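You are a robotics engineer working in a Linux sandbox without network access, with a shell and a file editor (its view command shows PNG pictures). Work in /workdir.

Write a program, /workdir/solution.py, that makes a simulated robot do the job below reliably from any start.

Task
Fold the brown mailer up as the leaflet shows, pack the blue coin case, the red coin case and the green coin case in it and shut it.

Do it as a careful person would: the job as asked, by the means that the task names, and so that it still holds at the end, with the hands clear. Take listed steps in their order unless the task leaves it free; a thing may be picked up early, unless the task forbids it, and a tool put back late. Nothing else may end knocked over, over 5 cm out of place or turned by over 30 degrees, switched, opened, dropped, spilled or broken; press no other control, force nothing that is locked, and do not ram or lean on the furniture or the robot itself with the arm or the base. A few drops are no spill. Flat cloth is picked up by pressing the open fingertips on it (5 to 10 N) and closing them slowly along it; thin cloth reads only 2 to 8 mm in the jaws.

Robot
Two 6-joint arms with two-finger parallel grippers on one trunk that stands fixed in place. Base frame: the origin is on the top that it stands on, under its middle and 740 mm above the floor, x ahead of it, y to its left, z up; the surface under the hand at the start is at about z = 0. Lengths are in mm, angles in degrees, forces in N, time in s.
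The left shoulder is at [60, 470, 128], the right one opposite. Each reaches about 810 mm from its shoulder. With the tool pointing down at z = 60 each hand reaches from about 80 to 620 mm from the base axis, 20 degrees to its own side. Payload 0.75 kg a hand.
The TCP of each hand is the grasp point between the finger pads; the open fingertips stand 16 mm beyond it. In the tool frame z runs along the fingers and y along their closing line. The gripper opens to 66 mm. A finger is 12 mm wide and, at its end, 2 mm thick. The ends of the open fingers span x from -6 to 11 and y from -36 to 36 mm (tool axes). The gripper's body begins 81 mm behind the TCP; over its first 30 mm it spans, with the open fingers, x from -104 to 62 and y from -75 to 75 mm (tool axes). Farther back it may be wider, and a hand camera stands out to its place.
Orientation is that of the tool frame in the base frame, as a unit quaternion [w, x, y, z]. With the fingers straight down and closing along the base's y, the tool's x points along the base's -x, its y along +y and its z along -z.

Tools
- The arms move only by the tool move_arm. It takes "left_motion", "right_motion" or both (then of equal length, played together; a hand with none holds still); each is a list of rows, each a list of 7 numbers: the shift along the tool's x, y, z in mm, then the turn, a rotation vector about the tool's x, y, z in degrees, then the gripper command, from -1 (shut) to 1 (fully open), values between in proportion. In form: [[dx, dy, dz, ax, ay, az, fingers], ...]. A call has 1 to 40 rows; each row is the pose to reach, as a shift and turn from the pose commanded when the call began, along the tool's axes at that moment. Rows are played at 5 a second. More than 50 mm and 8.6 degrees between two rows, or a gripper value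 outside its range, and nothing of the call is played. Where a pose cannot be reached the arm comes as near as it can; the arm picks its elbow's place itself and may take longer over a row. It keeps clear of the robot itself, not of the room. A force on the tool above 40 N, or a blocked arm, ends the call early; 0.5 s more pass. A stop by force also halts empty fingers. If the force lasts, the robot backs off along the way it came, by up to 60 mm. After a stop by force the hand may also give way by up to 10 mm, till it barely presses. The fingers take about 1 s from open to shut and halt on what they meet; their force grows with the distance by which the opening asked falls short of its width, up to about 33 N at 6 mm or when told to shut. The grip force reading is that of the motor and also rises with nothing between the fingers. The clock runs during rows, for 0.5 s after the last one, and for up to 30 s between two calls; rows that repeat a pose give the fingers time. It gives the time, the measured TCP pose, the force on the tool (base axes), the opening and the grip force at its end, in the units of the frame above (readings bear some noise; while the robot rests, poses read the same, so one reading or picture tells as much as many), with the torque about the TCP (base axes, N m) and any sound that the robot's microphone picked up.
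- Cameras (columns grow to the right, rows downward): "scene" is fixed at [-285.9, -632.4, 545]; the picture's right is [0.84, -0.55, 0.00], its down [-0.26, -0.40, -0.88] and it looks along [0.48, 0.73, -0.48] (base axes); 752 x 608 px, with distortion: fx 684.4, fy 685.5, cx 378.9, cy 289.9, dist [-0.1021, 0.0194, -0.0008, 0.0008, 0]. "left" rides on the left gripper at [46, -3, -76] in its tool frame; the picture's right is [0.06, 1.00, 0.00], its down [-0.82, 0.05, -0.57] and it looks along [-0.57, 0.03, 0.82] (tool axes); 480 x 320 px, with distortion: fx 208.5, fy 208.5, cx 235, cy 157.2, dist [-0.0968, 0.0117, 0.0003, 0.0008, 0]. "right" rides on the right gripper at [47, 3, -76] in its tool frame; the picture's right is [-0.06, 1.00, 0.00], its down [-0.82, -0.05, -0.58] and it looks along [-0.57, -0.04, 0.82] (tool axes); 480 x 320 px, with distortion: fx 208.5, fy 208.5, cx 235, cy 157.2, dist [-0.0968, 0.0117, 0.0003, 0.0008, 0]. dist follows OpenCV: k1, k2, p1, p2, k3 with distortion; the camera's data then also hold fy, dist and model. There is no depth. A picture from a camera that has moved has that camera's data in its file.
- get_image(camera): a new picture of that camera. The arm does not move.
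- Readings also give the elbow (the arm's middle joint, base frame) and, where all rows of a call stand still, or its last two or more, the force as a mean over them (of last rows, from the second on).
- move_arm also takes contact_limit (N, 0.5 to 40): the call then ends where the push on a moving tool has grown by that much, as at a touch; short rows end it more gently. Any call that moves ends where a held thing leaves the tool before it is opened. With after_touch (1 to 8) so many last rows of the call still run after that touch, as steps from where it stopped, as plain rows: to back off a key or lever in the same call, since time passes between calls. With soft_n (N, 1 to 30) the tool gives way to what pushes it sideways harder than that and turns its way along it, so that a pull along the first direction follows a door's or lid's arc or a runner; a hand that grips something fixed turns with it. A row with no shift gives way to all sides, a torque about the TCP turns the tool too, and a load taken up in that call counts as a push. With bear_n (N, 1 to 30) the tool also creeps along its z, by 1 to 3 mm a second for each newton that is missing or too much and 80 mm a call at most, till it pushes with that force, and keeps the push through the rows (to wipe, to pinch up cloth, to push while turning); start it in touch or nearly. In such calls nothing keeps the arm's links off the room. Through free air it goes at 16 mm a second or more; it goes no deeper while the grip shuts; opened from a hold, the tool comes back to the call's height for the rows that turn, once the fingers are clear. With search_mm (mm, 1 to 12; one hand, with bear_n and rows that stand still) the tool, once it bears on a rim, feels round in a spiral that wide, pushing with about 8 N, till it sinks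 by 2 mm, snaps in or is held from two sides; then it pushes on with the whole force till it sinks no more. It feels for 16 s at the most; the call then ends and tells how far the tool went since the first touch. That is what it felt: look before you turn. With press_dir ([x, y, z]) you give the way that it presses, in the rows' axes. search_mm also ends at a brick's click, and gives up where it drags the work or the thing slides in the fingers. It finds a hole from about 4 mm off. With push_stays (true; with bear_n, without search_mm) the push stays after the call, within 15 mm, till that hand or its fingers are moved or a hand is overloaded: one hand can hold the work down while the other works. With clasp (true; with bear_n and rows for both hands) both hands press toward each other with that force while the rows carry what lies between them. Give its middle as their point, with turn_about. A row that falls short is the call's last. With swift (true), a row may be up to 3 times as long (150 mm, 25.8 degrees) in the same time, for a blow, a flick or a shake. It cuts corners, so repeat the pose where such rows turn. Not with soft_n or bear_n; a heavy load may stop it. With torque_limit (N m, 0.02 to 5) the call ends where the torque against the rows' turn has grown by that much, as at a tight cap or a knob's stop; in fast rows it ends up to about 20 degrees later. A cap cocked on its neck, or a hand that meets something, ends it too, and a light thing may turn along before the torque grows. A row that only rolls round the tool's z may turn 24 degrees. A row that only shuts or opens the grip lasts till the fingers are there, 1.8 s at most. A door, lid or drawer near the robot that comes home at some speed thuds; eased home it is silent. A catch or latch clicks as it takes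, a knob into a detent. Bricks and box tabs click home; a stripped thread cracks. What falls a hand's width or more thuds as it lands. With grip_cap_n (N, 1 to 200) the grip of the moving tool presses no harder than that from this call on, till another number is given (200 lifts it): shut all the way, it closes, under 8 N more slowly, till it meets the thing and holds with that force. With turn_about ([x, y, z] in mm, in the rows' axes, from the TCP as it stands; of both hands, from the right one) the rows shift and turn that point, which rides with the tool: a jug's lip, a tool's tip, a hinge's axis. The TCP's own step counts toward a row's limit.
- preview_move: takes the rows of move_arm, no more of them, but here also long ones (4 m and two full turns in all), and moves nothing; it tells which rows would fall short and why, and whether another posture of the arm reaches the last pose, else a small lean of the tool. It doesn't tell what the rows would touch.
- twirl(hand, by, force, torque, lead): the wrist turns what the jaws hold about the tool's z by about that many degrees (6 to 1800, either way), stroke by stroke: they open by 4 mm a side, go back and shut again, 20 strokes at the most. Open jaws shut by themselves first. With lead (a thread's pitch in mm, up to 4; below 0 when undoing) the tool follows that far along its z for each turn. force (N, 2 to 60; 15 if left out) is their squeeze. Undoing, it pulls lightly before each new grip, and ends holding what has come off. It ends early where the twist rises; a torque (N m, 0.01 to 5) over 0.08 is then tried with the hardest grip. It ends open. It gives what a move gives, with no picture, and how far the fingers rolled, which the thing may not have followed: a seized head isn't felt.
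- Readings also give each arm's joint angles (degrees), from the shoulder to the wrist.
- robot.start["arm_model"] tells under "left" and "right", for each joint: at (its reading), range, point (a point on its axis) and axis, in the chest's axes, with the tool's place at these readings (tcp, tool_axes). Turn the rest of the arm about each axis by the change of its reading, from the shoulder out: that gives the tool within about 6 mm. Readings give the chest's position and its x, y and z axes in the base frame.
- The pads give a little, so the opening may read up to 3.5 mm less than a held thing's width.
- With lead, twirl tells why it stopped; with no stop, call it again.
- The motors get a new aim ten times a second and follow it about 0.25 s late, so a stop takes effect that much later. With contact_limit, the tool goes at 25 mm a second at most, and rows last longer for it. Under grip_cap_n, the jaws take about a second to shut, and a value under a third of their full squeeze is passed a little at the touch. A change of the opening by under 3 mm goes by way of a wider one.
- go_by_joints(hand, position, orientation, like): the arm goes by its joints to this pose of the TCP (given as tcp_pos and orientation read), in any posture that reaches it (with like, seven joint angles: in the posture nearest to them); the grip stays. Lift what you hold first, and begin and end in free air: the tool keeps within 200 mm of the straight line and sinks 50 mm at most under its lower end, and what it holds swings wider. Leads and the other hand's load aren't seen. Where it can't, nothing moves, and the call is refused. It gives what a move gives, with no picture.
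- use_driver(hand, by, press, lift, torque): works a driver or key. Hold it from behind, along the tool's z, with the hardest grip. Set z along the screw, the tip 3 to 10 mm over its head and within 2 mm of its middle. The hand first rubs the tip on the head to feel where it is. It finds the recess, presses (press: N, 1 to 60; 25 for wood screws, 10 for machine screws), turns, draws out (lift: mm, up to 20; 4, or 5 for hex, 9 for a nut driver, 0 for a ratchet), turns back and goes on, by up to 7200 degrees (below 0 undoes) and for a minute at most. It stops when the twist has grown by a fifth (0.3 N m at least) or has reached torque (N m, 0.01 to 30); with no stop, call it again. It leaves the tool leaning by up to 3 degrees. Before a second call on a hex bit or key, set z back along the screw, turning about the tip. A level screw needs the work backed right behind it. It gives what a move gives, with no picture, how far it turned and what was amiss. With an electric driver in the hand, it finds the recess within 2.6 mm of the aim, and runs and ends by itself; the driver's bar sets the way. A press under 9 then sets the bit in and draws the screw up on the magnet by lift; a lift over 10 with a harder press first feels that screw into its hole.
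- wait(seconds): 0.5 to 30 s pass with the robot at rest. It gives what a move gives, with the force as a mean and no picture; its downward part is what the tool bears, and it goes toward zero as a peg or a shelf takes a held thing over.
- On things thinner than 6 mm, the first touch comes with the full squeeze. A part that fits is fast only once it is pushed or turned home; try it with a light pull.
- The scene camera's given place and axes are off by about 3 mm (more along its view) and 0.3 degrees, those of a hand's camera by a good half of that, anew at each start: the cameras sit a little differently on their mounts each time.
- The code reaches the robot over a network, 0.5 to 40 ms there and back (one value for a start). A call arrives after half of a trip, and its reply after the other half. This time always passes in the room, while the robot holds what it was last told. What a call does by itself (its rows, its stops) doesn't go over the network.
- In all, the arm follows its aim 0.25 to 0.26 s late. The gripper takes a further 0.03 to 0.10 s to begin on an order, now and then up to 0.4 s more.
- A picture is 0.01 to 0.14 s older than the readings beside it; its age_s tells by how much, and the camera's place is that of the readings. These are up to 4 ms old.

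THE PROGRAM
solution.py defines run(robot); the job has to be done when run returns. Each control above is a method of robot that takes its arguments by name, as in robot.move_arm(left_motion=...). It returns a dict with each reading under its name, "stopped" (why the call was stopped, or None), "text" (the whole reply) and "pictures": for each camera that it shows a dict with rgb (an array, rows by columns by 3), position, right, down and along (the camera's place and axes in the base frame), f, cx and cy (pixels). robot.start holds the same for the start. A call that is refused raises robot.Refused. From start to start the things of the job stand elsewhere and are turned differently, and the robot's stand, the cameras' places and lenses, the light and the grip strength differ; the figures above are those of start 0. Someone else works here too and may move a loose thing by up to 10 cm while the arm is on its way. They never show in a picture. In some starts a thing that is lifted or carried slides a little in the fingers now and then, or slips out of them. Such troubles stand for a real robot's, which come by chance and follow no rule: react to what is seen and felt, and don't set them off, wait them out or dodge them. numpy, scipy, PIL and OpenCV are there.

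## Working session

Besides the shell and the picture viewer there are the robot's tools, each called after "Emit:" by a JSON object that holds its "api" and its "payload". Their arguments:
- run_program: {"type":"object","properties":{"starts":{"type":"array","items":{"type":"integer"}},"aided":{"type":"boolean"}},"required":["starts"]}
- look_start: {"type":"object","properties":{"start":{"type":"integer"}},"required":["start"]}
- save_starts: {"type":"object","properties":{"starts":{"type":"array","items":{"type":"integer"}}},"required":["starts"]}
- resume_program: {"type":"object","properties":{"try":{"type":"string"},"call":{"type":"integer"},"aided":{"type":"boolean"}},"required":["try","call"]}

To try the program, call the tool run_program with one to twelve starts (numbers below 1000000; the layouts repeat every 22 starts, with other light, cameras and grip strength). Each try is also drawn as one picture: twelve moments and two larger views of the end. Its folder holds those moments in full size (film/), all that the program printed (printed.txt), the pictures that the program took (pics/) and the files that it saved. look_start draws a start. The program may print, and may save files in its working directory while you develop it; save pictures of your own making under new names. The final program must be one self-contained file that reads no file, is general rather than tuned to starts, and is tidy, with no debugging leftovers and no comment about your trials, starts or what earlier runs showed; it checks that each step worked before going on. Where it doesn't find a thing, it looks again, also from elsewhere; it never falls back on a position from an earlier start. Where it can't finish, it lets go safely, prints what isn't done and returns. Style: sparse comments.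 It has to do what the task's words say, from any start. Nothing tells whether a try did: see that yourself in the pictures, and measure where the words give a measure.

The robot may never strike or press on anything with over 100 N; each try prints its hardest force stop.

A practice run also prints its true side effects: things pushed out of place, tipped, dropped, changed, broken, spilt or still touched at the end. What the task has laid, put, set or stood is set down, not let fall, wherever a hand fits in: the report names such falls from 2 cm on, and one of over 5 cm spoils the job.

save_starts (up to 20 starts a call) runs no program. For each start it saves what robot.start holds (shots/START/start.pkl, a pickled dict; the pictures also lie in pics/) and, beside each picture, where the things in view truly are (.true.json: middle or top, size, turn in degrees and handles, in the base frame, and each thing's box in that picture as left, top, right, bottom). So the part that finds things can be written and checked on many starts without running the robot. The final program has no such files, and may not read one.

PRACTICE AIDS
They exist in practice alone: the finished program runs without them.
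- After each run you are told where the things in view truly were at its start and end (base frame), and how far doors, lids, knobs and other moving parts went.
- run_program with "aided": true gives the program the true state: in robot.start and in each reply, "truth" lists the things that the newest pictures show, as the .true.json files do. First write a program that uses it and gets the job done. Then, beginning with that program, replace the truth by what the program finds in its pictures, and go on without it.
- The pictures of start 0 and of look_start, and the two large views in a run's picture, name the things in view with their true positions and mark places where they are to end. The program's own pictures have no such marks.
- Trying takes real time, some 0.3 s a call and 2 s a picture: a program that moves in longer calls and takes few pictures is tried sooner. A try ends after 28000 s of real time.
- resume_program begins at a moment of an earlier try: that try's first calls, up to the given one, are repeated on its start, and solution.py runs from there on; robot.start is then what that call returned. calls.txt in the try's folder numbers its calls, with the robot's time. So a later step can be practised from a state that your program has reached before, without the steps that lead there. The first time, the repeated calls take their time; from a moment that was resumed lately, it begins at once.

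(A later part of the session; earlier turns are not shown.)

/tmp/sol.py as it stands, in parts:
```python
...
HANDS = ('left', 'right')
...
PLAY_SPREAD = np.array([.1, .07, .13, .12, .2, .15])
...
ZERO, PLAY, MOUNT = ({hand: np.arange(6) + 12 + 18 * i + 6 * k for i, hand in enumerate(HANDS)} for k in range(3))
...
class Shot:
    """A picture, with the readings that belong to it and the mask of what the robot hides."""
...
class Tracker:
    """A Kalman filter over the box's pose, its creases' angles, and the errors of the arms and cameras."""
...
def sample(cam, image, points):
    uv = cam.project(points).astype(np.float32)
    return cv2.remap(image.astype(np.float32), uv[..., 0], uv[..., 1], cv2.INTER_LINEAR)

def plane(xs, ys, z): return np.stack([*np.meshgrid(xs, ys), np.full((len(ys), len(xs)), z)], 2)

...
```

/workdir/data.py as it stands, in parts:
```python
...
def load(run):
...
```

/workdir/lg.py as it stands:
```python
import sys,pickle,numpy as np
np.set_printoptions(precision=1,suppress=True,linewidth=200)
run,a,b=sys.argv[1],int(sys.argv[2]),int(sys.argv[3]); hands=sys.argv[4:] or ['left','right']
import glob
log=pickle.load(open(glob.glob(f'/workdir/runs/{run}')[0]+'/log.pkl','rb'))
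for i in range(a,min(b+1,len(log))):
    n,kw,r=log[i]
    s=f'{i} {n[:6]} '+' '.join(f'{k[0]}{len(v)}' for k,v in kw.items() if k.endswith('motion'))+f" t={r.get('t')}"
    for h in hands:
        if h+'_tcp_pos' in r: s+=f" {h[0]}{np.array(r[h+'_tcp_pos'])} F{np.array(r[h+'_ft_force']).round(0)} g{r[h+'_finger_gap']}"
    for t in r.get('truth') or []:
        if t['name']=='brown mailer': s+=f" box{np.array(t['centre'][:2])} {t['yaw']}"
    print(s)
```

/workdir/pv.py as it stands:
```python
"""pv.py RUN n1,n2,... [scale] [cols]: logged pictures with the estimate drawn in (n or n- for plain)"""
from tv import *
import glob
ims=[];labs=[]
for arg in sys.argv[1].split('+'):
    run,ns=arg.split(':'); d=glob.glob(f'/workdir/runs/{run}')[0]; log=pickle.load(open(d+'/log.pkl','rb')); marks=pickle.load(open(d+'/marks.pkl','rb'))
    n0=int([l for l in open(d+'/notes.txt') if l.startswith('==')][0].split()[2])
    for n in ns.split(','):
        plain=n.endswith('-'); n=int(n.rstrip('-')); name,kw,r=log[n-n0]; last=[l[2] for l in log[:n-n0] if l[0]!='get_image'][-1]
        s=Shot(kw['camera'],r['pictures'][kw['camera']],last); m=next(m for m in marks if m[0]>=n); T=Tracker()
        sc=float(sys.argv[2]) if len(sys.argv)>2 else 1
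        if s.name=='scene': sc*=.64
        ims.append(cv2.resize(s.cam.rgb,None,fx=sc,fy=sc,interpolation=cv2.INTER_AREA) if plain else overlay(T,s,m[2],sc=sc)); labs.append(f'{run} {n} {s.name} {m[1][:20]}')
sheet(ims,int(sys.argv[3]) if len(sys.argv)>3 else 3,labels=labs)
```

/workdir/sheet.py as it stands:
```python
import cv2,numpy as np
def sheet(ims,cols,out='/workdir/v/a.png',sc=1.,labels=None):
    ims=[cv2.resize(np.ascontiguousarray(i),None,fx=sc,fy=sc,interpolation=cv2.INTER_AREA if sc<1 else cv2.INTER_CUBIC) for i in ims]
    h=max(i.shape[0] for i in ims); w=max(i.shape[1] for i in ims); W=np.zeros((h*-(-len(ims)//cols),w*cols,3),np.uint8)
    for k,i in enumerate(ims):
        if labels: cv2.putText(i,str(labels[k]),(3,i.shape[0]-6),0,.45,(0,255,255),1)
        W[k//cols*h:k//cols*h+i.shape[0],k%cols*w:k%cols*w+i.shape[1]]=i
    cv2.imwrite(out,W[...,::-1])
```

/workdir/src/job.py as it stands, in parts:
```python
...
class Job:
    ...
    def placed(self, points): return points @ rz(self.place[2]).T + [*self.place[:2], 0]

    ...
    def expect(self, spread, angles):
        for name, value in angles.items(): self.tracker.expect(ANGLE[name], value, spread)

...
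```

View /workdir/v/a.png

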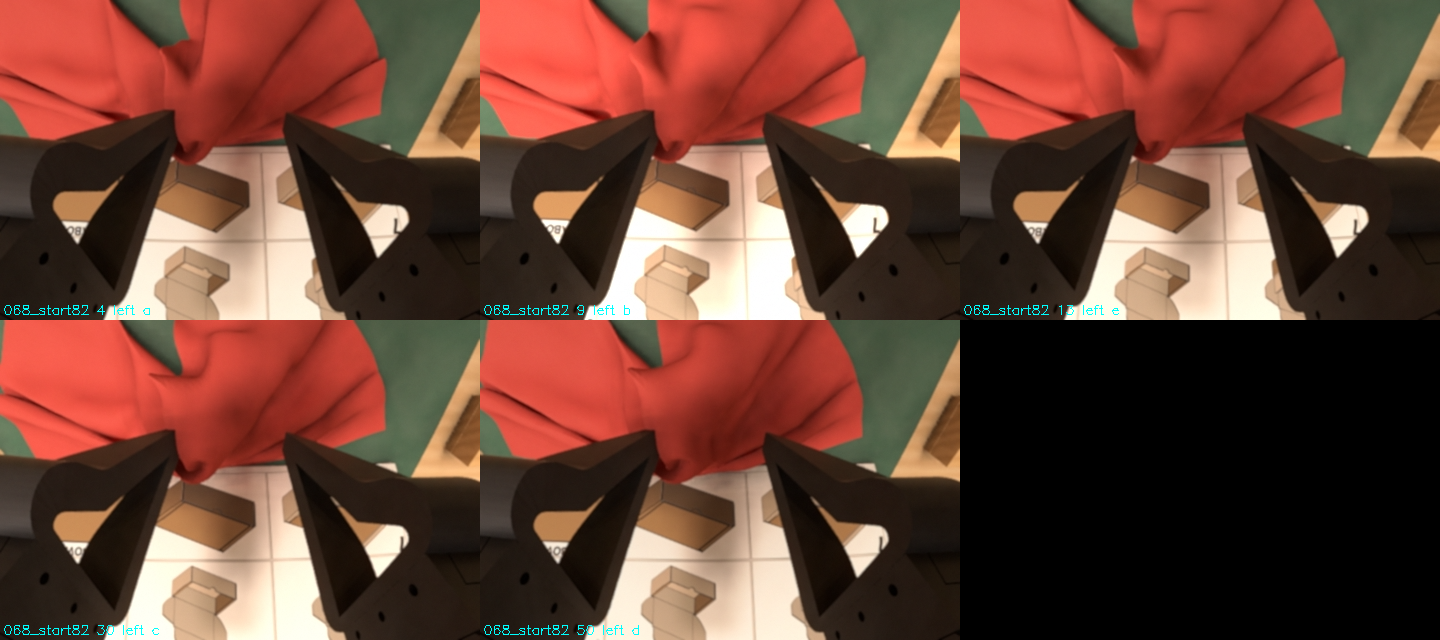

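```bash
cd /workdir && for d in runs/06[56]_*; do n=${d##*start}; echo -n "$n(L$((n%22))):$(grep -m1 ' edge ' $d/notes.txt | awk '{print $2}') "; done; echo; cat tv.py | head -40; cat > t19.py <<'EOF'
from tv import *
import glob,base64
ims=[];labs=[]
for r in sys.argv[1:]:
    d='runs/'+r; log=pickle.load(open(d+'/log.pkl','rb'))
    S=pickle.loads(base64.b64decode(pickle.load(open(d+f'/snap_freeing_it_of_the_cloth.pkl','rb'))[2]))
    T=Tracker(); T.x,T.P=S['tracker']
    for h in HANDS: T.expect(PLAY[h],0,PLAY_SPREAD)
    for n in 4,6,9:
        name,kw,rr=log[n]; s=Shot(kw['camera'],rr['pictures'][kw['camera']],log[n-1][2]); cam=T.placed(s)
        g=plane(np.arange(-140,20,.5),np.arange(400,0,-1.),0)
        im=np.uint8(sample(cam,cam.rgb,g)).copy()
        for x,c in ((-64.5,(0,255,0)),(S['table_edge'],(255,0,255))):
            k=int((x+140)*2); im[::8,k]=c; im[1::8,k]=c
        ims.append(im); labs.append(f"{r[4:]} {n} {S['table_edge']}")
    del log
sheet(ims,6,labels=labs)
EOF
python3 t19.py 065_start67 066_start85 066_start82 066_start89 && echo ok
```

```text
66(L0):-66.5 67(L1):-77.0 68(L2):-64.0 69(L3):-72.0 70(L4):-59.5 72(L6):-64.0 73(L7):-66.5 74(L8):-67.5 75(L9):-68.5 76(L10):-67.5 77(L11):-63.5 93(L5):-66.0 104(L16):-62.5 105(L17):-65.5 78(L12):-62.5 79(L13):-72.0 80(L14):-67.0 81(L15):-52.5 82(L16):-63.5 83(L17):-64.0 84(L18):-63.0 85(L19):-79.0 89(L1):-77.5 95(L7):-68.0 
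"""Offline helpers for the tracker."""
import time,sys,pickle
for f in 'kin cam box par eye find arm'.split(): exec(open(f'/workdir/src/{f}.py').read())
from data import *
from sheet import sheet
np.set_printoptions(precision=1,suppress=True,linewidth=200)
def truth_state(d,T):
    b=d['box']; x=T.x
    x[:6]=[*b['centre'][:2],0,0,0,(b['yaw']+270)%360-180]
    for n,i in ANGLE.items(): x[i]=d['angles'].get(n,0)
    return x
def overlay(T,shot,x,share=None,col=(0,255,0),im=None,sc=1):
    im=cv2.resize(shot.cam.rgb,None,fx=sc,fy=sc,interpolation=cv2.INTER_CUBIC) if im is None else im
    uv,along,line,width,J=T.edges(shot,x)
    if len(uv)<1: return im
    at,worth=shot.peaks(uv,along,line,width,6); ok=((np.abs(at)<np.hypot(1.2,.7*width)[:,None])*worth).max(1)>.3
    for p,a,o,l in zip(uv,along,ok,line):
        p=(p+.5)*sc-.5
        cv2.line(im,tuple(np.int32((p-a*1.5*sc)*16)),tuple(np.int32((p+a*1.5*sc)*16)),((0,255,255) if l else col) if o else (255,0,255),1,cv2.LINE_AA,4)
    return im
def masked(shot,sc=1):
    im=shot.cam.rgb.copy(); e=cv2.morphologyEx(shot.free.astype(np.uint8),cv2.MORPH_GRADIENT,np.ones((2,2)))>0; im[e]=(60,90,255)
    return cv2.resize(im,None,fx=sc,fy=sc,interpolation=cv2.INTER_CUBIC)
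ok
```

View /workdir/v/a.png

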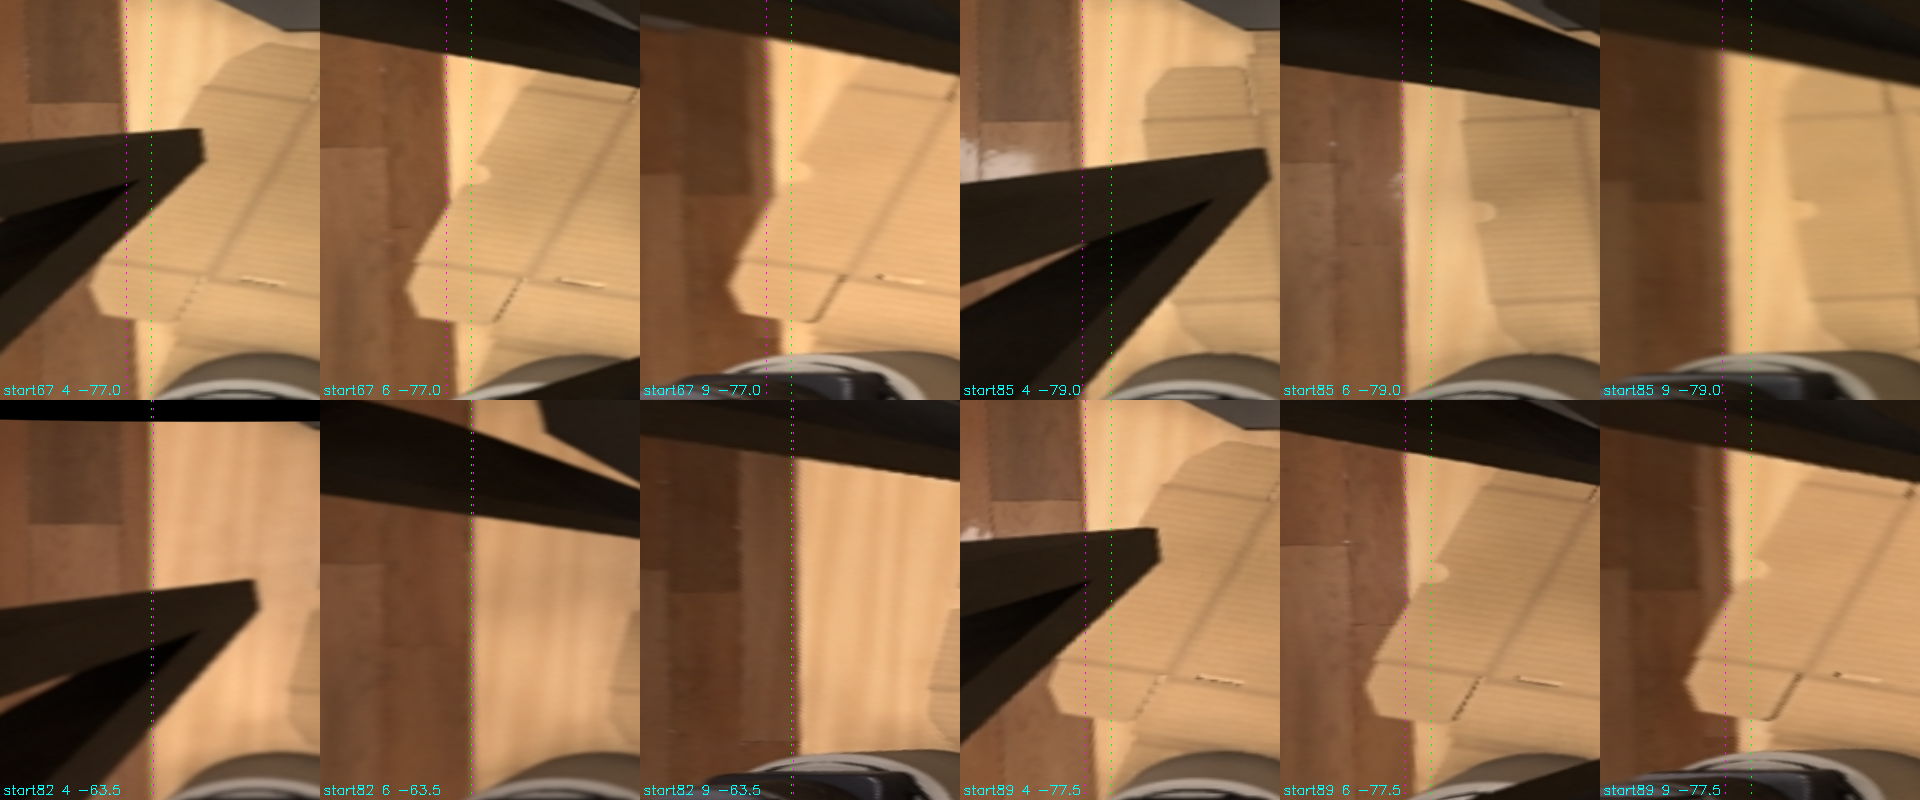

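```bash
cd /workdir && for n in 104 83 80 78; do echo "---- $n"; grep -n -B7 -A3 -m2 TROUBLE runs/066_start$n/notes.txt | cut -c1-210; done; echo; grep -n TROUBLE runs/066_start104/notes.txt | cut -c1-220
```

```text
---- 104
148-[411] tuck held [209 128 -16] d[4.4 3.8 -3 ] tilt 4 blue[4 34 15 -3 4] lid=3 tuck=101 green[7 4 31 0 4] red[ 5 -28 16 0 4] | l miss[-1.5 -2.8 -0.1] F[-4 3 4] g2.0 | r miss[1.4 -0.7 2.8] F[6 7 -2] g50.0
149-[414] check<tuck [211 127 -16] d[4.5 1.1 -1.8] blue[4 34 11 -3 0] Ltop=82!77 lid=8 Rinner=95!101 Rwing=13!97 Rtop=84!79 tuck=55!59 green[5 4 27 0 0] red[ 4 -28 11 0 0] | r miss[-1 -0.2 4.2] F[2 7 -3] g50.0 
150-== shutting_the_lid 414 573.3 1275
151-[417] lower_lid<shut_lid [209 126 -15] d[3.2 -0.5 -0.9] Ltop=82!77 Rinner=95!101 Rwing=13!97 Rtop=84!80 | r miss[-1.1 0.2 5 ] F[2 6 -2] g50.0 q=147/0.69 
152-[420] lower_lid<shut_lid [210 125 -16] d[2.8 -1.2 -0.5] Ltop=82!78 lid=45!66 Rinner=90!100 Rwing=5!97 Rtop=90!80 tuck=111!103 | r miss[-0.8 0.1 6.1] F[3 5 -2] g50.0 q=173/0.63 
153-[422] entered [210 125 -16] d[2.8 -1.2 -0.5] lid=57 Rinner=87 Rwing=-3 Rtop=94 tuck=115 | l miss[0 -0.8 2.7] F[-1 1 8] g50.9 | r miss[-0.8 0.1 6.5] F[2 4 -2] g50.0
154-   # 423 stopped in row 3 (left hand): the held thing left the tool; the commanded pose is now the measured one
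155:TROUBLE Stuck('stopped in row 3 (left hand): the held thing left the tool; the commanded pose is now the measured one') shut_lid:1513 lower_lid:1503 follow:650 play:648
156-[426] trouble [210 125 -16] d[2.8 -1.2 -0.5] lid=74 Rwing=-17 tuck=106 | l miss[0 0 0] F[1 -1 2] g47.9 | r miss[-0.9 0.6 7.2] F[-4 -10 -1] g50.0
157-[436] find_box [211 125 -14] d[6 -1.4 -0.3] front=85!90 Linner=97!100 Ltop=82!78 lid=42 Rinner=86!100 Rwing=-2!97 Rtop=93!80 tuck=63 q=67/0.72  2 7 0 -0 4 14 10 13 -0 14 4 9 -1 2 4
158-[440] back_the_box<shut_lid [210 125 -15] d[5 -0.7 -0.6] front=85!91 Linner=97!100 Ltop=82!78 Rinner=86!101 Rwing=-2!98 Rtop=93!80 q=80/0.69 
159:TROUBLE Stuck('the right arm cannot reach [ 291.   90.   45. -187.   42.  -25.]') shut_lid:1509 back_the_box:1459 follow:650 play:640 commands:621 solve:590
160-[443] trouble [210 125 -15] d[5 -0.7 -0.6] | r miss[-0.1 0.4 0.2] F[-6 -7 -1] g50.0
161-[453] find_box [211 125 -14] d[6.1 -1.1 -0.4] front=85!91 Lfe=90!92 Linner=97!100 Lwing=99!96 Ltop=82!78 Rwing=-2!98 Rtop=93!80 q=65/0.74  7 4 -3 5 -1 14 11 -2 12 -3 4 10 -2 1 1
162-[457] back_the_box<shut_lid [210 125 -15] d[5 -0.8 -0.7] front=85!91 Linner=97!100 Lwing=99!96 Ltop=82!78 Rwing=-2!99 Rtop=93!80 q=83/0.69 
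---- 83
94-[279] to_packing<pack [145 128 61] d[1.2 -1.3 -0.4] q=214/0.67 
95-[283]   case blue [ 239.5 -244.5   97. ] ([247.0, -248.0, 12.0], 97.0)
96-[285]   case blue [ 220.  -229.5   96. ] ([217.0, -227.0, 12.0], 98.0) 0.88 0.36
97-      room 10.0 10.0
98-[287]   case blue [ 214.5 -226.5   98. ] ([217.0, -227.0, 12.0], 98.0) 0.86 0.47
99-      room 10.0 10.0
100-   # 288 stopped in row 5 (right hand): the force on the tool passed its limit at 46 N (the readings are from after the stop); the commanded pose is now the measured one
101:TROUBLE Stuck('stopped in row 5 (right hand): the force on the tool passed its limit at 46 N (the readings are from after the stop); the commanded pose is now the measured one') <lambda>:1573 pack:1394 pick
102-[291] trouble [145 128 61] d[1.2 -1.3 -0.4] | l miss[-0.2 -0.7 4.5] F[-1 -1 -1] g65.8 | r miss[0 0 0] F[2 -0 4] g65.7
103-[301] find_box [146 127 60] d[2.2 -1.8 -0.6] q=118/0.70  26 19 24 -4 23
104-[305]   case blue [ 198.  -225.5  100. ] ([217.0, -227.0, 12.0], 98.0)
---- 80
78-[217] check<side_wall<left_wall [117 161 64] d[-4.4 0.7 0.3] Rinner=101!95 Rtop=80!84 q=68/0.75  18 -1 -4
79-== blue_coin_case 218 295.1 584
80-[224] to_packing<pack [147 126 61] d[-3.5 1.1 0.6] Rinner=100!95 Rtop=79!84 q=180/0.68 
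81-[228]   case blue [ 215. -128.   98.] ([213.0, -137.0, 12.0], 98.0)
82-[230]   case blue [ 209.5 -134.5   97. ] ([213.0, -137.0, 12.0], 98.0) 0.8 0.33
83-      room 10.0 10.0
84-[232]   case blue [ 202.5 -127.5   81. ] ([188.0, -155.0, 12.0], 97.0) 0.27 -0.04
85:TROUBLE Stuck('the blue coin case is not where it was') <lambda>:1573 pack:1394 pick:1379
86-[235] trouble [147 126 61] d[-3.5 1.1 0.6] | r miss[-0.8 0.2 0.3] F[2 -0 3] g63.9
87-[245] find_box [147 125 61] d[-3.3 0.3 0.9] Rinner=100!95 Rtop=79!84 q=116/0.74  31 22 27 24 27
88-[249]   case blue [ 186.  -153.5   97. ] ([188.0, -155.0, 12.0], 97.0)
89-[251]   case blue [ 184.5 -153.    96. ] ([188.0, -155.0, 12.0], 97.0) 0.81 0.31
90-      room 10.0 7.5
91-[253]   case blue [ 184.5 -153.    97. ] ([188.0, -155.0, 12.0], 97.0) 0.82 0.35
92-      room 10.0 7.5
93-   # 256 stopped in row 9 (right hand): the held thing left the tool; the commanded pose is now the measured one
94:TROUBLE Stuck('stopped in row 9 (right hand): the held thing left the tool; the commanded pose is now the measured one') <lambda>:1573 pack:1396 follow:650 play:648
95-[259] trouble [147 125 61] d[-3.3 0.3 0.9] | r miss[0 0 0] F[-8 -2 -0] g0.0
96-[269] find_box [146 125 61] d[-3.7 -0 0.6] Rinner=100!95 Rtop=79!84 | r miss[0 -0.7 4.4] F[-0 -0 0] g65.9 q=134/0.72  28 19 26 26 18
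97-[272] look_inside<pack [146 125 61] d[-4.3 0.4 0.7] lid=8!11 Rinner=100!95 Rtop=79!84 q=110/0.63 
---- 78
79-== blue_coin_case 217 287.3 586
80-[223] to_packing<pack [151 127 61] d[6.2 -0.2 0.7] back=86 q=220/0.69 
81-[227]   case blue [  60.5 -148.    90. ] ([56.0, -153.0, 12.0], -89.0)
82-[229]   case blue [  61.5 -151.5   90. ] ([56.0, -153.0, 12.0], -89.0) 0.88 0.42
83-      room 10.0 10.0
84-[231]   case blue [  63.  -151.5   91. ] ([56.0, -153.0, 12.0], -89.0) 0.9 0.44
85-      room 10.0 10.0
86:TROUBLE Stuck('the right hand did not get hold') <lambda>:1573 pack:1394 pick:1384 pinch:836
87-[236] trouble [151 127 61] d[6.2 -0.2 0.7] | l miss[0.9 -0.5 5.4] F[-2 -1 0] g66.1 | r miss[-1.7 -1.3 -0.2] F[-0 -0 8] g49.4
88-[246] find_box [151 126 60] d[5.8 -1.2 0.3] q=119/0.70  25 18 24 13 14
89-[250]   case blue [  61.5 -148.    90. ] ([57.0, -152.0, 12.0], -89.0)
90-[252]   case blue [  63. -151.   92.] ([57.0, -152.0, 12.0], -89.0) 0.87 0.42
91-      room 10.0 10.0
92-[254]   case blue [  63.5 -150.5   91. ] ([57.0, -152.0, 12.0], -89.0) 0.9 0.43
93-      room 10.0 10.0
94:TROUBLE Stuck('the right hand did not get hold') <lambda>:1573 pack:1394 pick:1384 pinch:836
95-[259] trouble [151 126 60] d[5.8 -1.2 0.3] | r miss[-1.4 -1.3 -1.4] F[1 0 6] g49.1
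96-[269] find_box [151 125 60] d[5.7 -2 0.2] q=133/0.69  27 23 20 10 21
97-[273]   case blue [  62.5 -148.    92. ] ([58.0, -152.0, 12.0], -89.0)

155:TROUBLE Stuck('stopped in row 3 (left hand): the held thing left the tool; the commanded pose is now the measured one') shut_lid:1513 lower_lid:1503 follow:650 play:648
159:TROUBLE Stuck('the right arm cannot reach [ 291.   90.   45. -187.   42.  -25.]') shut_lid:1509 back_the_box:1459 follow:650 play:640 commands:621 solve:590
163:TROUBLE Stuck('the right arm cannot reach [ 290.   90.   45. -187.   42.  -25.]') shut_lid:1509 back_the_box:1459 follow:650 play:640 commands:621 solve:590
167:TROUBLE Stuck('the right arm cannot reach [ 291.   90.   45. -187.   42.  -25.]') shut_lid:1509 back_the_box:1459 follow:650 play:640 commands:621 solve:590
```

```bash
cd /workdir && python3 lg.py 066_start83 284 291 right; python3 lg.py 066_start80 251 257 right; sed -n 97,112p runs/066_start80/notes.txt | cut -c1-200; sed -n 104,114p runs/066_start83/notes.txt | cut -c1-200; python3 pv.py 066_start83:285-,287-,291-,289-+066_start80:251-,253-,259-,257-+066_start78:231-,236-,234- 1 4 && echo ok
```

```text
284 move_a r15 t=378.9 r[ 236.6 -235.3   92.9] F[ 3.  6. -1.] g66.0 box[144. 129.] -29.0
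285 get_im  t=None box[144. 129.] -29.0
286 move_a r4 t=380.5 r[ 216.6 -220.    51.8] F[ 0. -0.  3.] g66.0 box[144. 129.] -29.0
287 get_im  t=None box[144. 129.] -29.0
288 move_a r5 t=383.1 r[ 211.6 -215.7   36.5] F[1. 2. 4.] g65.7 box[144. 129.] -29.0
289 get_im  t=None box[144. 129.] -29.0
290 get_im  t=None box[144. 129.] -29.0
291 get_im  t=None box[144. 129.] -29.0
251 get_im  t=None box[150. 125.] -30.0
252 move_a r3 t=333.5 r[ 185.1 -147.    50.4] F[-0.  1.  3.] g63.9 box[150. 125.] -30.0
253 get_im  t=None box[150. 125.] -30.0
254 move_a r5 t=335.3 r[ 187.8 -146.6   25. ] F[ 2.  3. 10.] g63.4 box[150. 125.] -30.0
255 move_a r4 t=336.9 r[ 186.7 -148.3   20.7] F[-0.  0.  7.] g44.8 box[150. 125.] -30.0
256 move_a r33 t=339.2 r[ 223.5 -106.3   57.9] F[-3. -8. -0.] g0.0 box[150. 125.] -30.0
257 get_im  t=None box[150. 125.] -30.0
[272] look_inside<pack [146 125 61] d[-4.3 0.4 0.7] lid=8!11 Rinner=100!95 Rtop=79!84 q=110/0.63 
      inside {}
[274] look_inside<pack [146 125 61] d[-4 0.3 0.6] lid=8!12 Rinner=100!95 Rtop=79!84 q=122/0.68 
      inside {}
[278]   case blue [ 221.5 -111.    98. ] ([218.0, -120.0, 12.0], 99.0)
[280]   case blue [ 213.  -108.5   98. ] ([218.0, -120.0, 12.0], 99.0) 0.78 0.22
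      room 10.0 10.0
[282]   case blue [ 212.5 -108.5   99. ] ([218.0, -120.0, 12.0], 99.0) 0.64 0.31
      room 10.0 10.0
[285] over box [146 125 61] d[-4 0.3 0.6] blue[8 28 81 1 0] | r miss[0.4 1.4 -3 ] F[-13 -8 -3] g45.2
      slid 2.9 0.77 45.2
[291] look_inside<pack [146 126 61] d[-4.2 0.6 0.6] blue[5 27 11 1 0] lid=8!12 Rinner=100!96 Rtop=79!83 tuck=1!-1 q=97/0.65 
      inside {'blue': 495}
== red_coin_case 292 388.1 727
[295]   case red [ 130.5 -136.    91. ] ([128.0, -144.0, 12.0], 90.0)
[297]   case red [ 123.5 -142.    89. ] ([128.0, -144.0, 12.0], 90.0) 0.96 0.56
[305]   case blue [ 198.  -225.5  100. ] ([217.0, -227.0, 12.0], 98.0)
[307]   case blue [ 214.5 -227.5   98. ] ([217.0, -227.0, 12.0], 98.0) 0.86 0.54
      room 10.0 4.5
[309]   case blue [ 215.  -226.5   98. ] ([217.0, -227.0, 12.0], 98.0) 0.85 0.48
      room 10.0 4.5
[312] over box [146 127 60] d[2.2 -1.8 -0.6] blue[-1 27 82 -1 1] | r miss[-1.1 1.3 0.6] F[-12 -7 -3] g44.9
      slid 0.6 0.77 44.9
[318] look_inside<pack [145 128 61] d[1 -1 -0.3] blue[1 27 11 0 0] q=155/0.73 
      inside {'blue': 229}
== red_coin_case 319 426.3 978
[322]   case red [ 156.  -250.5   89. ] ([163.0, -253.0, 12.0], 90.0)
ok
```

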